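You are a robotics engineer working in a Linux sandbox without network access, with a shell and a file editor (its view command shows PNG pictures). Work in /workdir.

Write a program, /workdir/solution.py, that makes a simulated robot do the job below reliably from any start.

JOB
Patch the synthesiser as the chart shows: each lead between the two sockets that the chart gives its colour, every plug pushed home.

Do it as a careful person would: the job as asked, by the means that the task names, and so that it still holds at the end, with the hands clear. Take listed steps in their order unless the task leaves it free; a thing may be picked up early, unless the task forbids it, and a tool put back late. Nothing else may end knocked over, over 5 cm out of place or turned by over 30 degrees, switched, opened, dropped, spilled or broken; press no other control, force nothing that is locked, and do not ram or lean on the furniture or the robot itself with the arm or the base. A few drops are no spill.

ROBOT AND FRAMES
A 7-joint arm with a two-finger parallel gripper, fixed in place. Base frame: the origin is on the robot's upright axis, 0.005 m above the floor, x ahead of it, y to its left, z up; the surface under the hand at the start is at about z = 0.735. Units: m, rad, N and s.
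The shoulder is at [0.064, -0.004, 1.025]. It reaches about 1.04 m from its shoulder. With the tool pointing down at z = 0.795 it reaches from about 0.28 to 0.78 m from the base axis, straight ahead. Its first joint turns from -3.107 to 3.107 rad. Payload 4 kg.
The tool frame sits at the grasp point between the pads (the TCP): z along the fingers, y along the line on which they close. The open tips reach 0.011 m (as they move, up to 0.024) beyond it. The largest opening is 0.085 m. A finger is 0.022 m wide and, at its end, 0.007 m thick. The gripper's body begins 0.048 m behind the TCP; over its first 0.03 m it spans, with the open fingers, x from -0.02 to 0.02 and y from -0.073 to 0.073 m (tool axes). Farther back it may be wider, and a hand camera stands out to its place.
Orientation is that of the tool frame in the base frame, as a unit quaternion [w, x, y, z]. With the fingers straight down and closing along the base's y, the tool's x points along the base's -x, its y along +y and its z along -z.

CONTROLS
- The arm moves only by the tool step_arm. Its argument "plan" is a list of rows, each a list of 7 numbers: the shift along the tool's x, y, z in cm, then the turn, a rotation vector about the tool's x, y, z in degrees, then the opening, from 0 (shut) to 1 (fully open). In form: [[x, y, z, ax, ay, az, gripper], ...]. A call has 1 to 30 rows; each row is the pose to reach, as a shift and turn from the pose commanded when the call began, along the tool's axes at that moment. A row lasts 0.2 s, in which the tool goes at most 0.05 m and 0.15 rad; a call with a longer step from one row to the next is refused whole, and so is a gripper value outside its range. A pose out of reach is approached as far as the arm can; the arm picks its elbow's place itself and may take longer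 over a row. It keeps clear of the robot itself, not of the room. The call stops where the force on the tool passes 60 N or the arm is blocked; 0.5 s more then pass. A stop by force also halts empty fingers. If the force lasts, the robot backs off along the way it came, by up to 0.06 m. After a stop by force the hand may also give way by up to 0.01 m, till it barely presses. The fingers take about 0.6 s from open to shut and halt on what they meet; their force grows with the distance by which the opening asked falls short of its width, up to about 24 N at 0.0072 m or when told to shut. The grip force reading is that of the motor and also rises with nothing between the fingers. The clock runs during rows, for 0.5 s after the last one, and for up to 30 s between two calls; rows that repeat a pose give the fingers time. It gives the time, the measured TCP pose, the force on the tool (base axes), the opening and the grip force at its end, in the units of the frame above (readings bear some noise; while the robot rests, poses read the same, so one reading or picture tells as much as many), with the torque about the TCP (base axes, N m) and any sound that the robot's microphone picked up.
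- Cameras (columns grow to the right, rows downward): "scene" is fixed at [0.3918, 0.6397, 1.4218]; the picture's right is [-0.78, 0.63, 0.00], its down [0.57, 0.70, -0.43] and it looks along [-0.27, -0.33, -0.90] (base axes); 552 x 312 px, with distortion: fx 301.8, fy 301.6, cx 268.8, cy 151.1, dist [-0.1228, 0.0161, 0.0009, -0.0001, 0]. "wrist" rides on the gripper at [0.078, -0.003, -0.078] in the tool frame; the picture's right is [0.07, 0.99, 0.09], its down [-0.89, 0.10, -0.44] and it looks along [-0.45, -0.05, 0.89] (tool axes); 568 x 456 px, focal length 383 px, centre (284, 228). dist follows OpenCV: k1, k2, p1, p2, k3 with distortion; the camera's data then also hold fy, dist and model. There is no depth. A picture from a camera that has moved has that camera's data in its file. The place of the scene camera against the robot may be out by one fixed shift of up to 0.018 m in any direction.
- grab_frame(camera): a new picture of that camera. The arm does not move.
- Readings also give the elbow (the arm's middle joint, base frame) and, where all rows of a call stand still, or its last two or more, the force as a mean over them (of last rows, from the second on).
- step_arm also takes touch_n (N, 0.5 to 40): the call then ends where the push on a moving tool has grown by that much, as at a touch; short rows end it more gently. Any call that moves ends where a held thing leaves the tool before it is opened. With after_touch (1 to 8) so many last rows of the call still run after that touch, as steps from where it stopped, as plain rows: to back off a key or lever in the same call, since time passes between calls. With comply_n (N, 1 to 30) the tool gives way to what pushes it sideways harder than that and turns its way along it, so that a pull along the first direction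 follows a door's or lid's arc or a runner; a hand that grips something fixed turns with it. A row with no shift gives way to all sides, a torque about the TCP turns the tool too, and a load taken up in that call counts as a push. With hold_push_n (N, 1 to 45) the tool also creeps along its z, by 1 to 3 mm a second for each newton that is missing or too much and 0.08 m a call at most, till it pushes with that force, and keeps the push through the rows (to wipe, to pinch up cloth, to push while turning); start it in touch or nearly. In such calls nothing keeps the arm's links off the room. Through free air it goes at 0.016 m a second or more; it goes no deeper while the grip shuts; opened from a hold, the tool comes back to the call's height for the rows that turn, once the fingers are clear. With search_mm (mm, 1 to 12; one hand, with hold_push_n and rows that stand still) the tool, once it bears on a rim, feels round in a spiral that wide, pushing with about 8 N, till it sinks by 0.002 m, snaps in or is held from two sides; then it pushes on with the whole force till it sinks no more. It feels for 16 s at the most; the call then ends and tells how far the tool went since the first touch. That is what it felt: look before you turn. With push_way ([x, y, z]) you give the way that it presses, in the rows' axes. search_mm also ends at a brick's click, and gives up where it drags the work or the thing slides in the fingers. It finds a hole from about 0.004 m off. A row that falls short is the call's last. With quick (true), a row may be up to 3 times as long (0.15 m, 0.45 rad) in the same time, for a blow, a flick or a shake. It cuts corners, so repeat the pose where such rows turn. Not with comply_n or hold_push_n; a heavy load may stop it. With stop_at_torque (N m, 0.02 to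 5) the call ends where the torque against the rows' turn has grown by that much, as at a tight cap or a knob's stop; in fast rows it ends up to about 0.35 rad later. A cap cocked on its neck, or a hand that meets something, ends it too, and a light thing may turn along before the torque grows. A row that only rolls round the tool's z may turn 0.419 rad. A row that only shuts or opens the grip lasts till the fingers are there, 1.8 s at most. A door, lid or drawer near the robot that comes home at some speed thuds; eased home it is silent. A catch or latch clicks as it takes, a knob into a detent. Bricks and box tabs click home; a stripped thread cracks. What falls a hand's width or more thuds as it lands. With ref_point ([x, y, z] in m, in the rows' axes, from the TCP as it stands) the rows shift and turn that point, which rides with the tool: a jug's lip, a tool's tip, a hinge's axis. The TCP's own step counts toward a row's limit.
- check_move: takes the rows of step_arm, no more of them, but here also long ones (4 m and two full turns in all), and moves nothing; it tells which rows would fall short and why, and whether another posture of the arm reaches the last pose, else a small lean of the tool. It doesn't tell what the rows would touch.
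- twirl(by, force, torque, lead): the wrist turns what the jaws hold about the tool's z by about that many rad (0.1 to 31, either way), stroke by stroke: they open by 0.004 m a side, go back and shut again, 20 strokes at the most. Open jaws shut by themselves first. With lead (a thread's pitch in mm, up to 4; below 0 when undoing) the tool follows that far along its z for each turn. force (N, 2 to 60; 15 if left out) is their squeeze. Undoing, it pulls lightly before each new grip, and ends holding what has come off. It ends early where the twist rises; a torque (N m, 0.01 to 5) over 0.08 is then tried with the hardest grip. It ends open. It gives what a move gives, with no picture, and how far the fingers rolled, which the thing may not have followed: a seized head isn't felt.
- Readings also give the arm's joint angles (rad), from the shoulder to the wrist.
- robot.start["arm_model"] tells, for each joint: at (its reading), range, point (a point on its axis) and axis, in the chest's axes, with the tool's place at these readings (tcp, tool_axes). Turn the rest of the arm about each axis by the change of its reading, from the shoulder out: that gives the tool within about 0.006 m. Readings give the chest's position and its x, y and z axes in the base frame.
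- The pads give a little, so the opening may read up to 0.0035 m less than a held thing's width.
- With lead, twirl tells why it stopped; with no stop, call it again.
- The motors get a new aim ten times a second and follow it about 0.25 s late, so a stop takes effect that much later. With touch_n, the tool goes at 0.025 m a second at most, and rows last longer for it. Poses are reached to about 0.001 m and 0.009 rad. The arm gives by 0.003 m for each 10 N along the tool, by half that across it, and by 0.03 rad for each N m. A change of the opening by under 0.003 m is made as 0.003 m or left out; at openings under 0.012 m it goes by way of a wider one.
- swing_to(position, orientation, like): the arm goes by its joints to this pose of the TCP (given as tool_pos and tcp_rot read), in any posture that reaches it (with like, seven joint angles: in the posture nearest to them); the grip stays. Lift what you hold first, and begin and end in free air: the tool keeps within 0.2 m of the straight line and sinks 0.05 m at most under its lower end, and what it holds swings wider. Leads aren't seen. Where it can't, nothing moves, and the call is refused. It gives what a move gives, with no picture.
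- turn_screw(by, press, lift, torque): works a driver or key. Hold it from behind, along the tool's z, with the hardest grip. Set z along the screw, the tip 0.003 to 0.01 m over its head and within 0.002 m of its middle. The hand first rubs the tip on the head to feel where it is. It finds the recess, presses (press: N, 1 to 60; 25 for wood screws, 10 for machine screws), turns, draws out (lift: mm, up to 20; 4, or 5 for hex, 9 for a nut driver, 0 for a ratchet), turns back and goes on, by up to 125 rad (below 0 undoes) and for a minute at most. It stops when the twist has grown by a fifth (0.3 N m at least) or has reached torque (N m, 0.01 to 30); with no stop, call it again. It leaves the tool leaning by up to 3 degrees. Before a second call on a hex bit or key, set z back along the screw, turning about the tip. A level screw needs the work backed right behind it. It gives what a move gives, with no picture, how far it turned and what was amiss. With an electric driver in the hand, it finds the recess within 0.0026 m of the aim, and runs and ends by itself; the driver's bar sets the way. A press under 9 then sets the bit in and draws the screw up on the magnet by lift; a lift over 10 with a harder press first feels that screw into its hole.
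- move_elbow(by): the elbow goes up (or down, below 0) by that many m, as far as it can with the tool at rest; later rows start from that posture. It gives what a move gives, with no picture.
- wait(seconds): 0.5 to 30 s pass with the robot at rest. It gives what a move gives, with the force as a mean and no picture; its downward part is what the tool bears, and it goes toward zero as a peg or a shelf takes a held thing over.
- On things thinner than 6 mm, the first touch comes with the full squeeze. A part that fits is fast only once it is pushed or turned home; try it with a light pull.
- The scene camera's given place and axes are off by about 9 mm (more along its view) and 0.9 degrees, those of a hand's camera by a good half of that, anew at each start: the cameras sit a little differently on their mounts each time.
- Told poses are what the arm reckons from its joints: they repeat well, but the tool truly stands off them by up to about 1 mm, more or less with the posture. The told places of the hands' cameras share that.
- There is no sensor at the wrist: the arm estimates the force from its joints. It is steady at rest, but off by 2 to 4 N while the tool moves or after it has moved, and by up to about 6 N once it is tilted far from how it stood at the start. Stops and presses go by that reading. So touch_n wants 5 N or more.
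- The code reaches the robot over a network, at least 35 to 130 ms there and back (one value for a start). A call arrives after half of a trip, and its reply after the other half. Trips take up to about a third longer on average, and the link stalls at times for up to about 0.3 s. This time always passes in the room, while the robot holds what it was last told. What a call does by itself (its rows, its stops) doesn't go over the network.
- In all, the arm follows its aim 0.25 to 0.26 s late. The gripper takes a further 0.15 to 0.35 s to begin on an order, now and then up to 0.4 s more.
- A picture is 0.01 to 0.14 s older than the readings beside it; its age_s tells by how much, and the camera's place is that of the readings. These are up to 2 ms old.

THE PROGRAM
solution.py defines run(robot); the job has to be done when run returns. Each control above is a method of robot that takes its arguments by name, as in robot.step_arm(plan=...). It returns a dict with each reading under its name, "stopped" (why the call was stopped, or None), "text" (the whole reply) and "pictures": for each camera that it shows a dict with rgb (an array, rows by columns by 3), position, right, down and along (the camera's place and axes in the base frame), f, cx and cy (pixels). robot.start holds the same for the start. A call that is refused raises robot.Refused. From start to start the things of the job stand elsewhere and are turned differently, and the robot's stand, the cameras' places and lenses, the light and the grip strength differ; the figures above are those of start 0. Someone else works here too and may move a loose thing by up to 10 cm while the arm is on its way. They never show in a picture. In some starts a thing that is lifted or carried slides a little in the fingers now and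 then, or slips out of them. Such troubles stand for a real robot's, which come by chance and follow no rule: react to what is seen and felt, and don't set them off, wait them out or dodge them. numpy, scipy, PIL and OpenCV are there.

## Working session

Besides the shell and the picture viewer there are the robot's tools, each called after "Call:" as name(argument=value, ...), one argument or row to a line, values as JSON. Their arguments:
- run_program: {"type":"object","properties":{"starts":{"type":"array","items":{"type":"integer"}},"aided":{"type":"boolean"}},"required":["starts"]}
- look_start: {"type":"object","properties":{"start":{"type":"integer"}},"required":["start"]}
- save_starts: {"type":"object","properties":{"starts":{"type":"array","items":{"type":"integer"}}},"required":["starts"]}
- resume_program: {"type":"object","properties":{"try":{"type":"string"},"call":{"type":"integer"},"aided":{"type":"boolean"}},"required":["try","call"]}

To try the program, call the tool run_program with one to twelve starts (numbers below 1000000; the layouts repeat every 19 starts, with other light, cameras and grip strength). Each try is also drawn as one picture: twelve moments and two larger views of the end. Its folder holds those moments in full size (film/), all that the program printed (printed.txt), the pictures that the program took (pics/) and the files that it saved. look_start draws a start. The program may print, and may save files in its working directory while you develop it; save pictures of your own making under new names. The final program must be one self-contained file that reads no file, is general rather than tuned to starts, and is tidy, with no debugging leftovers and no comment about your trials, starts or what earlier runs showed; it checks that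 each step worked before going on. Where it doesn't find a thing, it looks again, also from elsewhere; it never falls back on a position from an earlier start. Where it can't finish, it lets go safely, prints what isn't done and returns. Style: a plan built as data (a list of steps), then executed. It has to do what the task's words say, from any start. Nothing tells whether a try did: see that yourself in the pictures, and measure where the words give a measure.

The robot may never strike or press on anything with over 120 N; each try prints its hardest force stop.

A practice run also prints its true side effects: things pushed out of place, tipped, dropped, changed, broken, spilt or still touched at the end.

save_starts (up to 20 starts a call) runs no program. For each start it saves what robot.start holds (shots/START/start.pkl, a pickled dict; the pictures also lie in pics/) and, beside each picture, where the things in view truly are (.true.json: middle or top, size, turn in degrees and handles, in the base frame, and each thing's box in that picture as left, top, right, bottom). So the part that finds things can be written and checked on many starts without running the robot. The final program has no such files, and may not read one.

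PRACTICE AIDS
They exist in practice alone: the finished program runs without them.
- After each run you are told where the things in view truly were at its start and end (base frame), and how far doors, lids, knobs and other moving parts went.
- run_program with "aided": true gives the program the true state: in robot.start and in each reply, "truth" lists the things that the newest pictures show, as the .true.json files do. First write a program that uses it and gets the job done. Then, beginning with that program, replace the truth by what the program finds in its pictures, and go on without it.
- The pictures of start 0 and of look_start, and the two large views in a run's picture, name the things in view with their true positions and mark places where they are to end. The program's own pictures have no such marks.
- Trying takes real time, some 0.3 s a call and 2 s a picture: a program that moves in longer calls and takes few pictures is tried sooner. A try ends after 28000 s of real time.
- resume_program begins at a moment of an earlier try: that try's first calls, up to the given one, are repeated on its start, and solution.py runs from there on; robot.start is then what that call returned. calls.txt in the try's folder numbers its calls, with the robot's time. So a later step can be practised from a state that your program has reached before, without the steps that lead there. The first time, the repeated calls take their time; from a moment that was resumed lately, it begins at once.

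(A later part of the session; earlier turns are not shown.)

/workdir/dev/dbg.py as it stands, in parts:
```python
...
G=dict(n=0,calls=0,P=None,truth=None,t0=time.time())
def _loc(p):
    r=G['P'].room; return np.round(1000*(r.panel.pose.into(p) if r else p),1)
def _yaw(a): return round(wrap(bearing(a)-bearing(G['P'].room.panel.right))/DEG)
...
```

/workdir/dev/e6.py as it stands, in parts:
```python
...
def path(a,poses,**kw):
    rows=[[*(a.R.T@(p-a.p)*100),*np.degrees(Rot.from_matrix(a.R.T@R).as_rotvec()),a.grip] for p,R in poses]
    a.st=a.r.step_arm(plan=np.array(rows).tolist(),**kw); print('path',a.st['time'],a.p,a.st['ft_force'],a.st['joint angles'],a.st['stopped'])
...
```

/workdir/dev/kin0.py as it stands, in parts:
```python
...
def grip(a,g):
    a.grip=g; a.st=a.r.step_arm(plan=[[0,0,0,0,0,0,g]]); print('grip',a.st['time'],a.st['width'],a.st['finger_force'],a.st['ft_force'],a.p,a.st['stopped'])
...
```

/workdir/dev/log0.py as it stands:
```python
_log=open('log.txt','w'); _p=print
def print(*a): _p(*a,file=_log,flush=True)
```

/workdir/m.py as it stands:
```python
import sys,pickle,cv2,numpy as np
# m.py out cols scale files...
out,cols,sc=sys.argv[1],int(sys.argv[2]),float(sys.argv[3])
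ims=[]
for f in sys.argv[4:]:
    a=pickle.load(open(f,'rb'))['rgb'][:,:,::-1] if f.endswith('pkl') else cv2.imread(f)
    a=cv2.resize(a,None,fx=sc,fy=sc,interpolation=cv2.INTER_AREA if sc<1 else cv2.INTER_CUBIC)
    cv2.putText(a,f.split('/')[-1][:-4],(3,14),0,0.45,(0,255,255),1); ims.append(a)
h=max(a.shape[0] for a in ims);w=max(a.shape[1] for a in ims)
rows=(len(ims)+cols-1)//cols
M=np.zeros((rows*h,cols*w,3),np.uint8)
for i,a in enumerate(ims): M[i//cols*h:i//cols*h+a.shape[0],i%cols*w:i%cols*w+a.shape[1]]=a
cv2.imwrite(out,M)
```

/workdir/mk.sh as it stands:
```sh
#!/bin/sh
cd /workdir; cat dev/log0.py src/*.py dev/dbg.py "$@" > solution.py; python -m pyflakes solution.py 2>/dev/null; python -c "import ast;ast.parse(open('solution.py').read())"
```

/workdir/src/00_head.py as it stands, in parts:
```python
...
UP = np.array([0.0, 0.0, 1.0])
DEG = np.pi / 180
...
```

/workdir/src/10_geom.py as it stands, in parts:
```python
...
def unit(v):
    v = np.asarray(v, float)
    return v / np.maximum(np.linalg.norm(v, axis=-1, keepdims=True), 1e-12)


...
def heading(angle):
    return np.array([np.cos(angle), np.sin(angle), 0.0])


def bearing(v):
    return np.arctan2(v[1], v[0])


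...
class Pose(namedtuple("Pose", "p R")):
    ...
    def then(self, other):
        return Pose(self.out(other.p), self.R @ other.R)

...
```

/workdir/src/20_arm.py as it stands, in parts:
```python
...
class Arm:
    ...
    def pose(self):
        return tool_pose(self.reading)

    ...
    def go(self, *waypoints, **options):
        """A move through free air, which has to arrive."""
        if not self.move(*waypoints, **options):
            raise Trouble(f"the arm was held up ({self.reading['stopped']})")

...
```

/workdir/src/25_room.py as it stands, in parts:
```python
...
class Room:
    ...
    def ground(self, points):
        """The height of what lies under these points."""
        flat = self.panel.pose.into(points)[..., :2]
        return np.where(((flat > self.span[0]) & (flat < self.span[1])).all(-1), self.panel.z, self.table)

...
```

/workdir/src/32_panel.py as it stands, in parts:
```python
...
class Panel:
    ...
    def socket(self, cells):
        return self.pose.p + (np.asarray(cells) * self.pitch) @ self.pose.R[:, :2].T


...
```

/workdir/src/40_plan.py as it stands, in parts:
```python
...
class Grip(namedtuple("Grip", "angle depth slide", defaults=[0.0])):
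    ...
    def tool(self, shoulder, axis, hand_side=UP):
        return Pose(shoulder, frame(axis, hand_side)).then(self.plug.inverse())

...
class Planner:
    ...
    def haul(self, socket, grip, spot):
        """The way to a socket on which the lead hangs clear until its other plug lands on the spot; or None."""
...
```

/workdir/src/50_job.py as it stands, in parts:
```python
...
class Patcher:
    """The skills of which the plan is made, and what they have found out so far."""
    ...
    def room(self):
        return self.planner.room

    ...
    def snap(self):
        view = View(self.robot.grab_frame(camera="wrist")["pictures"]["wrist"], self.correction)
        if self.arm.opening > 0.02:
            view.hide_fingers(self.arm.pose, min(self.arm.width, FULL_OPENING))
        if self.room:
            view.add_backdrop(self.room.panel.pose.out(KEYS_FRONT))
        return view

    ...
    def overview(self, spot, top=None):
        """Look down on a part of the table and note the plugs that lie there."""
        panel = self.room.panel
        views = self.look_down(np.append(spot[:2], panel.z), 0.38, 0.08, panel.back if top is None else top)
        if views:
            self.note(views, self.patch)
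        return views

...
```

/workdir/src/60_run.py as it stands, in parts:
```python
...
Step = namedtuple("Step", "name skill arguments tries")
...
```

Call:
run_program(
  starts=[1,2,6],
  aided=true,
)

```text
start 1: the program ran to its end; ended at 253 s after 128 calls; force stops 0; side effects: none; picture: runs/013_start1/film.png
truly, at the start (base frame, m): red patch lead middle [0.56, -0.355, 0.746]; red patch plug middle [0.457, -0.276, 0.75], turned -118.0 degrees; red patch plug middle [0.437, -0.313, 0.75], turned -118.0 degrees; blue patch lead middle [0.597, 0.227, 0.746]; blue patch plug middle [0.473, 0.267, 0.75], turned -99.0 degrees; blue patch plug middle [0.467, 0.226, 0.75], turned -98.0 degrees; green patch lead middle [0.629, -0.48, 0.746]; green patch plug middle [0.508, -0.432, 0.75], turned -103.0 degrees; green patch plug middle [0.499, -0.473, 0.75], turned -103.0 degrees; yellow patch lead middle [0.482, 0.141, 0.746]; yellow patch plug middle [0.372, 0.209, 0.75], turned -116.0 degrees; yellow patch plug middle [0.354, 0.171, 0.75], turned -116.0 degrees; orange patch lead middle [0.456, 0.396, 0.746]; orange patch plug middle [0.335, 0.349, 0.75], turned -60.0 degrees; orange patch plug middle [0.356, 0.313, 0.75], turned -60.0 degrees; patch chart middle [0.761, -0.181, 0.884], turned -85.0 degrees
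truly, at the end (base frame, m): red patch lead middle [0.56, -0.355, 0.746]; red patch plug middle [0.457, -0.276, 0.75], turned -118.0 degrees; red patch plug middle [0.437, -0.313, 0.75], turned -118.0 degrees; blue patch lead middle [0.597, 0.227, 0.746]; blue patch plug middle [0.473, 0.267, 0.75], turned -99.0 degrees; blue patch plug middle [0.467, 0.226, 0.75], turned -98.0 degrees; green patch lead middle [0.629, -0.48, 0.746]; green patch plug middle [0.508, -0.432, 0.75], turned -103.0 degrees; green patch plug middle [0.499, -0.473, 0.75], turned -103.0 degrees; yellow patch lead middle [0.482, 0.141, 0.746]; yellow patch plug middle [0.372, 0.209, 0.75], turned -116.0 degrees; yellow patch plug middle [0.354, 0.171, 0.75], turned -116.0 degrees; orange patch lead middle [0.494, -0.063, 0.899]; orange patch plug middle [0.446, -0.173, 0.825], turned 39.0 degrees; orange patch plug middle [0.518, 0.042, 0.8], turned 23.0 degrees; patch chart middle [0.761, -0.181, 0.884], turned -85.0 degrees
sim 252 real 325 seated 0

start 2: the program ran to its end; ended at 294 s after 127 calls; force stops 0; side effects: patch orange b is still touched; picture: runs/013_start2/film.png
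truly, at the start (base frame, m): red patch lead middle [0.59, 0.112, 0.749]; red patch plug middle [0.469, 0.069, 0.749], turned -59.0 degrees; red patch plug middle [0.486, 0.032, 0.749], turned -59.0 degrees; blue patch lead middle [0.288, 0.629, 0.745]; blue patch plug middle [0.174, 0.567, 0.749], turned -52.0 degrees; blue patch plug middle [0.199, 0.534, 0.749], turned -50.0 degrees; green patch lead middle [0.628, 0.091, 0.745]; green patch plug middle [0.579, -0.03, 0.749], turned -13.0 degrees; green patch plug middle [0.62, -0.037, 0.749], turned -17.0 degrees; yellow patch lead middle [0.36, 0.552, 0.747]; yellow patch plug middle [0.263, 0.464, 0.749], turned 129.0 degrees; yellow patch plug middle [0.295, 0.447, 0.751], turned 156.0 degrees; orange patch lead middle [0.203, 0.697, 0.745]; orange patch plug middle [0.094, 0.626, 0.749], turned -48.0 degrees; orange patch plug middle [0.122, 0.595, 0.749], turned -48.0 degrees; patch chart middle [0.651, 0.52, 0.868], turned -51.0 degrees
truly, at the end (base frame, m): red patch lead middle [0.583, 0.123, 0.748]; red patch plug middle [0.466, 0.068, 0.749], turned -56.0 degrees; red patch plug middle [0.491, 0.029, 0.749], turned -50.0 degrees; blue patch lead middle [0.291, 0.626, 0.745]; blue patch plug middle [0.173, 0.566, 0.749], turned -54.0 degrees; blue patch plug middle [0.201, 0.533, 0.749], turned -58.0 degrees; green patch lead middle [0.63, 0.091, 0.745]; green patch plug middle [0.589, -0.032, 0.749], turned -8.0 degrees; green patch plug middle [0.62, -0.037, 0.749], turned -17.0 degrees; yellow patch lead middle [0.37, 0.543, 0.747]; yellow patch plug middle [0.271, 0.463, 0.749], turned 121.0 degrees; yellow patch plug middle [0.295, 0.442, 0.752], turned 148.0 degrees; orange patch lead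 middle [0.368, 0.477, 0.809]; orange patch plug middle [0.219, 0.455, 0.749], turned -75.0 degrees; orange patch plug middle [0.362, 0.409, 0.834], turned -22.0 degrees; patch chart middle [0.651, 0.52, 0.868], turned -51.0 degrees
sim 293 real 461 seated 0

start 6: the program ran to its end; ended at 260 s after 115 calls; force stops 0; side effects: patch orange a is still touched; picture: runs/013_start6/film.png
truly, at the start (base frame, m): red patch lead middle [0.716, 0.075, 0.734]; red patch plug middle [0.586, 0.039, 0.738], turned -68.0 degrees; red patch plug middle [0.612, 0.006, 0.738], turned -69.0 degrees; blue patch lead middle [0.37, 0.636, 0.737]; blue patch plug middle [0.31, 0.522, 0.738], turned -19.0 degrees; blue patch plug middle [0.345, 0.507, 0.738], turned -20.0 degrees; green patch lead middle [0.821, 0.103, 0.734]; green patch plug middle [0.761, -0.015, 0.738], turned -20.0 degrees; green patch plug middle [0.803, -0.025, 0.738], turned -17.0 degrees; yellow patch lead middle [0.366, 0.462, 0.734]; yellow patch plug middle [0.262, 0.383, 0.738], turned -44.0 degrees; yellow patch plug middle [0.293, 0.354, 0.738], turned -44.0 degrees; orange patch lead middle [0.333, 0.638, 0.736]; orange patch plug middle [0.206, 0.612, 0.737], turned -71.0 degrees; orange patch plug middle [0.218, 0.579, 0.737], turned -73.0 degrees
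truly, at the end (base frame, m): red patch lead middle [0.687, 0.116, 0.734]; blue patch lead middle [0.198, 0.588, 0.736]; blue patch plug middle [0.271, 0.485, 0.738], turned -149.0 degrees; blue patch plug middle [0.297, 0.507, 0.738], turned -126.0 degrees; green patch lead middle [0.821, 0.103, 0.734]; green patch plug middle [0.761, -0.015, 0.738], turned -20.0 degrees; green patch plug middle [0.803, -0.025, 0.738], turned -17.0 degrees; yellow patch lead middle [0.366, 0.462, 0.734]; yellow patch plug middle [0.262, 0.383, 0.738], turned -44.0 degrees; yellow patch plug middle [0.293, 0.354, 0.738], turned -44.0 degrees; orange patch lead middle [0.497, 0.467, 0.828]; orange patch plug middle [0.465, 0.373, 0.822], turned -6.0 degrees; orange patch plug middle [0.435, 0.424, 0.738], turned 116.0 degrees; patch chart middle [0.728, 0.457, 0.865], turned -54.0 degrees
sim 259 real 413 seated 0
```

```bash
cd /workdir && for d in runs/013*; do echo $d; grep -E '^(REP|[a-zA-Z])' $d/log.txt | cut -c1-170; done
```

```text
runs/013_start1
REP 72 (2, 1) 208 0.25 side -75 [('out -40 v -8 z 7', 90, 36)]
REP none (2, 1) 213 0.21
REP none (2, 1) 220 0.18
REP 80 (-2, 1) -28 0.25 side -120 [('out -0 v 70 z 7', 90, 2)]
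REP 87 (-2, 1) -33 0.21 side -120 [('out 22 v 52 z 32', 15, -7)]
plug the orange lead into socket (2, 1): the arm was held up (stopped in row 16: the held thing left the tool; the commanded pose is now the measured one)
plug the orange lead into socket (2, 1): the fingers do not hold the plug
Not done: plug the orange lead into socket (2, 1)
runs/013_start2
REP none (2, 1) 208 0.25
REP none (2, 1) 213 0.21
REP none (2, 1) 220 0.18
REP 73 (-2, 1) -28 0.25 side -105 [('out -125 v 12 z 7', 90, -20)]
REP none (-2, 1) -33 0.21
REP 81 (0, 1) 185 0.31 side -75 [('out -59 v 19 z 8', 82, 13)]
REP 88 (-1, 0) 185 0.28 side -75 [('out -7 v 51 z 12', 87, 3)]
REP 95 (1, 1) -10 0.28 side -120 [('out -5 v 63 z 7', 86, 11)]
REP 101 (0, -1) 0 0.28 side -135 [('out -25 v 33 z 13', 74, 12)]
REP 107 (2, -1) -20 0.24 side -135 [('out -115 v -1 z 8', 85, -14)]
REP 113 (2, -1) -20 0.20 side -135 [('out -10 v 25 z 8', 83, -26)]
REP 119 (-2, 0) 200 0.20 side -60 [('out -21 v -13 z 7', 90, 37)]
REP 125 (-2, 0) 200 0.16 side -60 [('out -13 v -27 z 7', 87, 43)]
runs/013_start6
REP none (2, 1) 208 0.25
REP none (2, 1) 213 0.21
REP none (2, 1) 220 0.18
REP none (-2, 1) -28 0.25
REP none (-2, 1) -33 0.21
REP 71 (0, 1) 185 0.31 side -75 [('out -45 v 49 z 10', 79, -26)]
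REP 78 (-1, 0) 185 0.28 side -75 [('out -23 v 34 z 7', 90, -22)]
REP 85 (1, 1) -10 0.28 side -120 []
REP 91 (0, -1) 0 0.28 side -120 [('out -47 v 32 z 18', 65, -11)]
REP 97 (2, -1) -20 0.24 side -135 []
REP 103 (2, -1) -20 0.20 side -135 []
REP 109 (-2, 0) 200 0.20 side -60 [('out 16 v 95 z 7', 90, -39)]
REP 115 (-2, 0) 200 0.16 side -60 [('out -108 v 27 z 7', 90, 57)]
```

```bash
cd /workdir && cat > dev/x2.py <<'E'
_ps=patching_steps
PREPARATION=PREPARATION[:3]
def patching_steps(p):
    p.overview(p.room.panel.pose.out([.33,-.09,0])); return [Step('g',Patcher.plug_in,('green',(0,-1)),2)]
def insert(self,colour,cell,grip):
    arm=self.arm; P=self.room.panel.pose; y0=bearing(self.room.panel.right)
    def rep(spot,w):
        r=self.robot.grab_frame(camera='scene'); sh=arm.pose.then(grip.plug).p
        pickle.dump(dict(r['pictures']['scene']),open('s%03d.pkl'%G['calls'],'wb'))
        T=[t for t in r['truth'] if t['name']==colour+' patch plug' and np.linalg.norm(t['centre']-sh)>.02]
        return ''.join('(%.1f: %.0f %.0f %.0f t%d y%d)'%(r['time']%100,1e3*(t['centre']-spot)@w,1e3*(t['centre']-spot)@unit(P.R[:,1]-w*(w@P.R[:,1])),1e3*(t['centre']-spot)[2],t['tilt'],round((t['yaw']-bearing(w)/DEG)%180-90)) for t in T)
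    for k,(c,a,D,st) in enumerate((((2,-1),0,.29,.025),((-2,0),185,.29,.012),((2,-1),0,.22,.012),((1,1),0,.32,.012))):
        S=self.room.panel.socket(c); w=heading(y0+a*DEG); tip=S+D*w; tip[2]=self.room.ground(tip)
        e=self.planner.haul(S,grip,tip)
        if e is None: print('REP none',c,a,D); continue
        arm.go(*e.haul,stride=st)
        print('REP swing',c,a,D,G['calls'],*[rep(tip,w) for _ in range(6)]); self.snap()
        self.robot.wait(seconds=6)
        print('REP later',*[rep(tip,w) for _ in range(5)])
        out=[]
        for part in np.array_split(np.arange(len(e.path)),7):
            arm.go(*[e.path[i] for i in part],stride=.015); out.append('h%.0f'%_loc(arm.pose.then(grip.plug).p)[2]+rep(tip,w))
        arm.go(grip.tool(S+.033*UP,-UP,e.side),stride=.02); out.append(rep(tip,w)); self.robot.wait(seconds=5); out.append(rep(tip,w))
        print('REP lay side',_yaw(e.side),G['calls'],*out)
Patcher.insert=insert
E
./mk.sh dev/x2.py
```

```text
(no output)
```

Call:
run_program(
  starts=[1],
  aided=true,
)

```text
start 1: the program ran to its end; ended at 120 s after 62 calls; force stops 0; side effects: patch green a is still touched; picture: runs/014_start1/film.png
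truly, at the start (base frame, m): red patch lead middle [0.56, -0.355, 0.746]; red patch plug middle [0.457, -0.276, 0.75], turned -118.0 degrees; red patch plug middle [0.437, -0.313, 0.75], turned -118.0 degrees; blue patch lead middle [0.597, 0.227, 0.746]; blue patch plug middle [0.473, 0.267, 0.75], turned -99.0 degrees; blue patch plug middle [0.467, 0.226, 0.75], turned -98.0 degrees; green patch lead middle [0.629, -0.48, 0.746]; green patch plug middle [0.508, -0.432, 0.75], turned -103.0 degrees; green patch plug middle [0.499, -0.473, 0.75], turned -103.0 degrees; yellow patch lead middle [0.482, 0.141, 0.746]; yellow patch plug middle [0.372, 0.209, 0.75], turned -116.0 degrees; yellow patch plug middle [0.354, 0.171, 0.75], turned -116.0 degrees; orange patch lead middle [0.456, 0.396, 0.746]; orange patch plug middle [0.335, 0.349, 0.75], turned -60.0 degrees; orange patch plug middle [0.356, 0.313, 0.75], turned -60.0 degrees; patch chart middle [0.761, -0.181, 0.884], turned -85.0 degrees
truly, at the end (base frame, m): red patch lead middle [0.56, -0.355, 0.746]; red patch plug middle [0.457, -0.276, 0.75], turned -118.0 degrees; red patch plug middle [0.437, -0.313, 0.75], turned -118.0 degrees; blue patch lead middle [0.597, 0.227, 0.746]; blue patch plug middle [0.473, 0.267, 0.75], turned -99.0 degrees; blue patch plug middle [0.467, 0.226, 0.75], turned -98.0 degrees; green patch lead middle [0.467, -0.478, 1.026]; green patch plug middle [0.472, -0.411, 1.123], turned 168.0 degrees; green patch plug middle [0.458, -0.487, 0.808], turned -21.0 degrees; yellow patch lead middle [0.482, 0.141, 0.746]; yellow patch plug middle [0.372, 0.209, 0.75], turned -116.0 degrees; yellow patch plug middle [0.354, 0.171, 0.75], turned -116.0 degrees; orange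 patch lead middle [0.456, 0.396, 0.746]; orange patch plug middle [0.335, 0.349, 0.75], turned -60.0 degrees; orange patch plug middle [0.356, 0.313, 0.75], turned -60.0 degrees
in T)
           ~~~~~~~^^^^^^^^^^^^^^^^^^^^^^^^^^^^^^^^^^^^^^^^^^^^^^^^^^^^^^^^^^^^^^^^^^^^^^^^^^^^^^^^^^^^^^^^^^^^^^^^^^^^^^^^^^^^^^^^^^^^^^^^^^^^^^^^^^^^^^^^^^^^^^^^^^^^^^^^^^^^^^^^^^^^^^^^^^^^^^^^^^^^^^^^^^^^^^^^^^^^^^^^^^^^^^^^^^^^^^^
  File "solution.py", line 1615, in <genexpr>
    return ''.join('(%.1f: %.0f %.0f %.0f t%d y%d)'%(r['time']%100,1e3*(t['centre']-spot)@w,1e3*(t['centre']-spot)@unit(P.R[:,1]-w*(w@P.R[:,1])),1e3*(t['centre']-spot)[2],t['tilt'],round((t['yaw']-bearing(w)/DEG)%180-90)) for t in T)
                                                     ~^^^^^^^^
KeyError: 'time'

sim 120 real 123 seated 0
```

```bash
cd /workdir && for d in runs/014*; do echo $d; grep -E '^(REP|[a-zA-Z])' $d/log.txt | cut -c1-420; done
```

```text
runs/014_start1
Traceback (most recent call last):
KeyError: 'time'
```

```bash
cd /workdir && sed -i "s/(%.1f: %.0f %.0f %.0f t%d y%d)'%(r\['time'\]%100,/(%.0f %.0f %.0f t%d y%d)'%(/" dev/x2.py && ./mk.sh dev/x2.py && grep -c "r\['time'\]%100" solution.py
```

```text
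0
```

Call:
run_program(
  starts=[1],
  aided=true,
)

```text
start 1: the program ran to its end; ended at 272 s after 194 calls; force stops 0; side effects: patch green a is still touched; picture: runs/015_start1/film.png
truly, at the start (base frame, m): red patch lead middle [0.56, -0.355, 0.746]; red patch plug middle [0.457, -0.276, 0.75], turned -118.0 degrees; red patch plug middle [0.437, -0.313, 0.75], turned -118.0 degrees; blue patch lead middle [0.597, 0.227, 0.746]; blue patch plug middle [0.473, 0.267, 0.75], turned -99.0 degrees; blue patch plug middle [0.467, 0.226, 0.75], turned -98.0 degrees; green patch lead middle [0.629, -0.48, 0.746]; green patch plug middle [0.508, -0.432, 0.75], turned -103.0 degrees; green patch plug middle [0.499, -0.473, 0.75], turned -103.0 degrees; yellow patch lead middle [0.482, 0.141, 0.746]; yellow patch plug middle [0.372, 0.209, 0.75], turned -116.0 degrees; yellow patch plug middle [0.354, 0.171, 0.75], turned -116.0 degrees; orange patch lead middle [0.456, 0.396, 0.746]; orange patch plug middle [0.335, 0.349, 0.75], turned -60.0 degrees; orange patch plug middle [0.356, 0.313, 0.75], turned -60.0 degrees; patch chart middle [0.761, -0.181, 0.884], turned -85.0 degrees
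truly, at the end (base frame, m): red patch lead middle [0.56, -0.356, 0.746]; red patch plug middle [0.457, -0.276, 0.75], turned -118.0 degrees; red patch plug middle [0.437, -0.313, 0.75], turned -119.0 degrees; blue patch lead middle [0.594, 0.212, 0.746]; green patch lead middle [0.581, -0.219, 0.807]; green patch plug middle [0.522, -0.122, 0.836], turned -107.0 degrees; green patch plug middle [0.545, -0.406, 0.751], turned 0.0 degrees; yellow patch plug middle [0.354, 0.171, 0.75], turned -116.0 degrees; patch chart middle [0.761, -0.181, 0.884], turned -85.0 degrees
sim 266 real 406 seated 0
```

```bash
cd /workdir && for d in runs/015*; do echo $d; grep -E '^(REP|[a-zA-Z])' $d/log.txt | cut -c1-420; sed -n 62,66p $d/calls.txt | cut -c1-80; done
```

```text
runs/015_start1
REP swing (2, -1) 0 0.29 59 (16 32 69 t2 y-22) (19 31 68 t1 y-22) (22 28 67 t1 y-22) (25 24 66 t1 y-22) (24 19 66 t1 y-22) (21 15 67 t2 y-23)
REP later (7 20 64 t2 y-23) (7 20 64 t2 y-23) (7 20 64 t2 y-23) (7 20 64 t2 y-23) (7 20 64 t2 y-23)
REP lay side -165 90 h283(-19 13 39 t2 y-22) h227(-25 19 38 t12 y-23) h178(-35 13 19 t64 y1) h138(-22 -3 9 t80 y-10) h112(-22 -4 8 t82 y-11) h87(-23 -4 8 t82 y-11) h60(-23 -4 7 t86 y-13) (-24 -3 7 t90 y-18) (-24 -3 7 t90 y-18)
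REP swing (-2, 0) 185 0.29 94 (11 28 60 t1 y-2) (20 26 61 t1 y-1) (28 26 62 t3 y-1) (33 26 62 t3 y-1) (35 26 63 t4 y0) (33 27 63 t3 y0)
REP later (9 32 60 t2 y-3) (10 32 60 t1 y-3) (10 31 60 t1 y-3) (9 31 60 t1 y-3) (8 31 60 t1 y-3)
REP lay side -45 125 h287(-16 31 39 t1 y-5) h230(-28 19 35 t26 y-9) h180(-33 36 16 t69 y-2) h140(-18 54 8 t82 y-11) h113(-17 54 8 t82 y-9) h86(-18 54 7 t89 y-9) h60(-18 54 7 t88 y-7) (-17 52 7 t87 y3) (-17 52 7 t87 y3)
REP swing (2, -1) 0 0.22 128 (7 16 54 t2 y-18) (5 18 55 t2 y-18) (2 19 55 t3 y-18) (-1 16 54 t3 y-19) (-4 13 54 t3 y-19) (-6 10 54 t3 y-19)
REP later (0 5 55 t2 y-20) (0 5 55 t2 y-20) (0 5 55 t2 y-20) (0 5 55 t2 y-20) (0 5 55 t2 y-20)
REP lay side -165 159 h280(1 6 39 t2 y-23) h214(-4 11 38 t12 y-24) h166(36 -33 15 t70 y-9) h139(43 -46 8 t81 y-13) h113(44 -45 8 t82 y-13) h86(44 -45 8 t83 y-14) h60(43 -44 7 t90 y-24) (43 -44 7 t90 y-24) (43 -44 7 t90 y-24)
REP swing (1, 1) 0 0.32 162 (31 39 55 t1 y-24) (37 42 56 t2 y-24) (42 43 56 t3 y-23) (45 41 56 t3 y-23) (43 39 56 t3 y-23) (40 36 56 t2 y-23)
REP later (22 30 55 t1 y-25) (22 30 54 t1 y-25) (21 31 54 t1 y-25) (20 31 54 t1 y-25) (19 31 54 t2 y-25)
REP lay side -90 193 h286(2 26 39 t4 y-25) h229(-22 33 29 t44 y-20) h179(-22 25 14 t72 y12) h139(-23 28 8 t82 y5) h112(-23 28 8 t82 y6) h86(-38 31 8 t82 y2) h59(-38 31 8 t82 y2) (-38 31 8 t82 y2) (-38 31 8 t82 y2)
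62 120.2 s grab_frame
63 120.3 s grab_frame
64 120.4 s grab_frame
65 120.4 s grab_frame
66 120.5 s grab_frame
```

```bash
cd /workdir && python m.py v/a.png 4 0.72 $(for i in $(seq 0 19); do ls shots/$i/pics/*scene.png; done)
```

```text
(no output)
```

View /workdir/v/a.png

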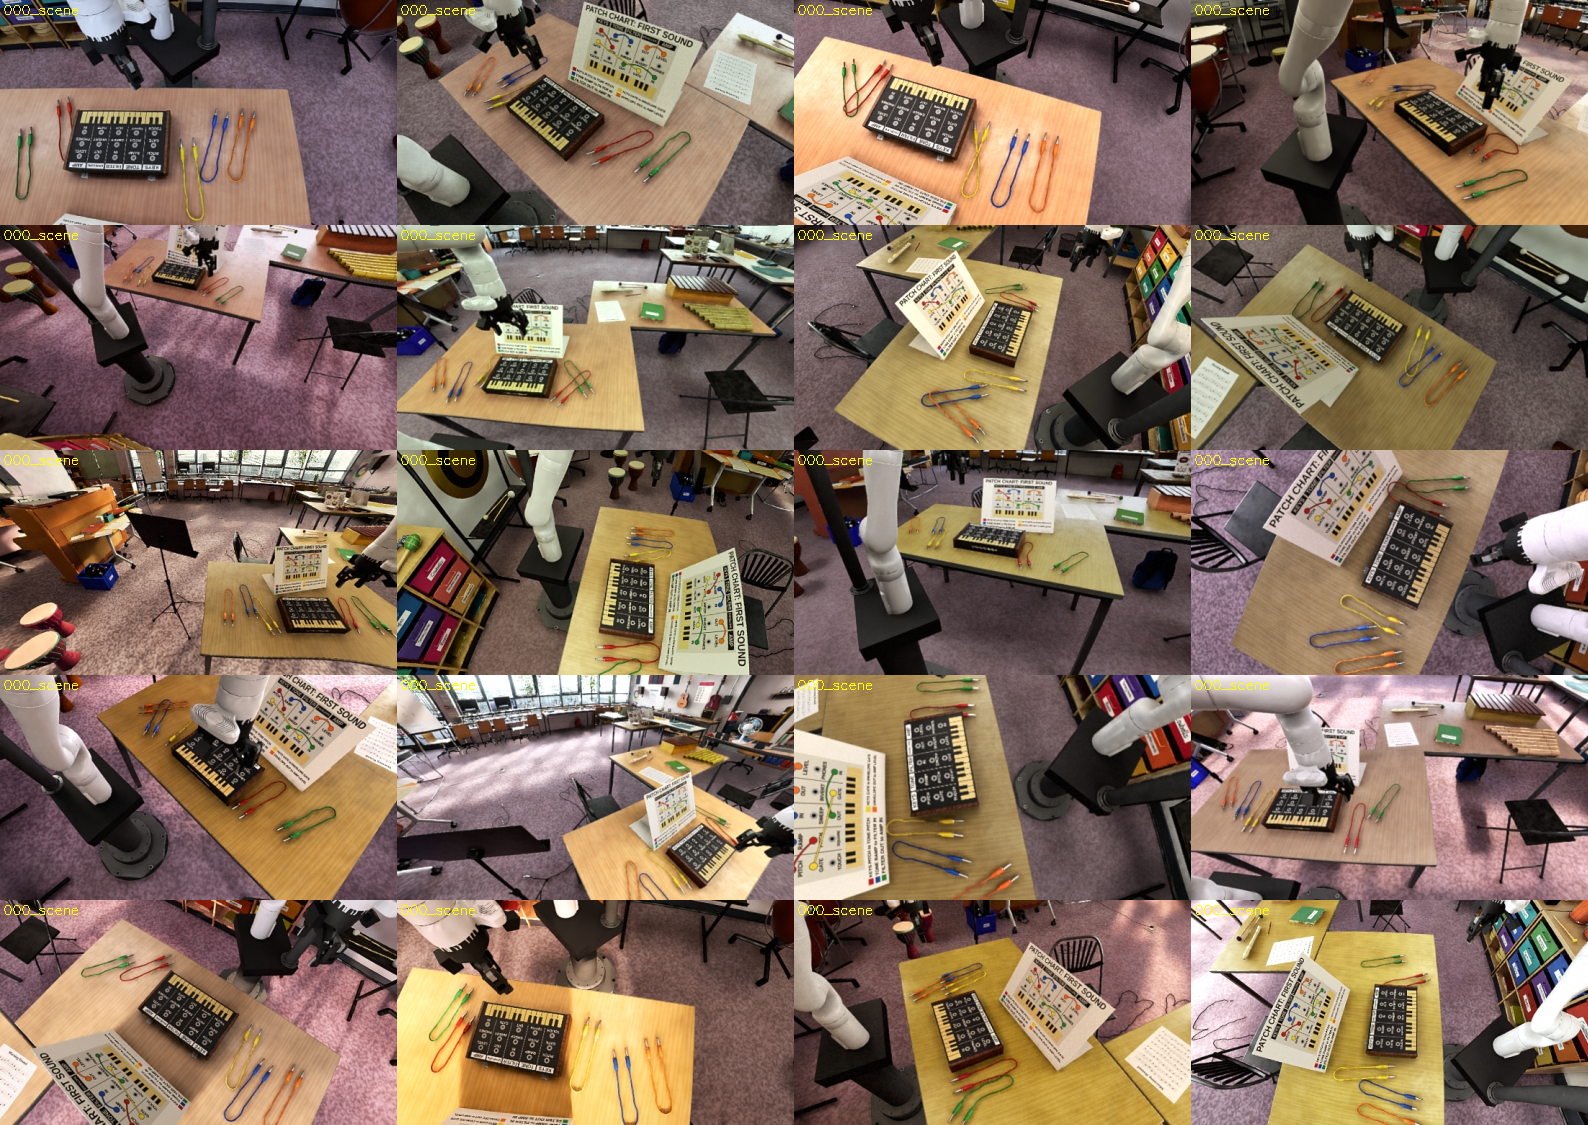

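```bash
cd /workdir && grep -m1 -B12 -A3 "touch_n': 36" runs/010_start10/log.txt | cut -c1-170
```

```text
      .156 step_ t222 n1 [-477.5    3.4  -25.9] F[0. 3. 3.] w13.9 q[ 1.7  1.5  0.4  0.4  0.4  1.7 -2.1]   
   snap 53 slide_in_hand TRUE o tool[-1.8  1.  28.2] tilt 90 foot -51
   slide_in_hand -> -0.0015
   regrip -> Grip(35,5.4,-1.5)
222/170s c157 >insert [orange [1 1] Grip(35,5.4,-1.5)]
   entry -> Entry(y-90 top94)
      .158 step_ t227 n22 [-60.   24.6  92.6] F[-0.  2. -2.] w13.9 q[ 0.4  0.6  0.1  1.6 -0.6  0.8 -1.7]   
      .159 step_ t228 n6 [58.5 22.  89.2] F[-1.  3.  1.] w13.9 q[ 0.2  0.6  0.   1.8 -1.   0.4 -1.7]   
      .160 step_ t230 n3 [58.4 22.5 63. ] F[-1.  0.  1.] w13.9 q[ 0.1  0.7 -0.1  1.8 -1.1  0.3 -1.6] {'touch_n': 7}  
      .161 step_ t231 n2 [58.6 22.6 64. ] F[-1. -0.  1.] w13.9 q[ 0.1  0.7 -0.1  1.8 -1.1  0.3 -1.6]   
   snap 54 insert TRUE o tool[-1.3  0.2 28.3] tilt 2 foot 2
      .163 step_ t232 n3 [58.7 23.  51.2] F[2. 1. 3.] w13.9 q[ 0.1  0.7 -0.2  1.8 -1.1  0.2 -1.5] {'touch_n': 7}  
      .164 step_ t235 n3 [58.3 22.9 40.8] F[-2.  2.  3.] w13.9 q[-0.   0.7 -0.3  1.8 -1.2  0.1 -1.4] {'touch_n': 36} stopped in row 3: the force on the tool  
   snap 55 insert TRUE o tool[-1.6  0.6 27.6] tilt 1 foot -20
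      .166 step_ t236 n1 [58.4 23.3 39.8] F[-1.  2.  1.] w24.1 q[ 0.   0.7 -0.2  1.8 -1.2  0.2 -1.4]   
   snap 56 let_go TRUE o tool[-2.3  0.7 26.5] tilt 1 foot -20
```

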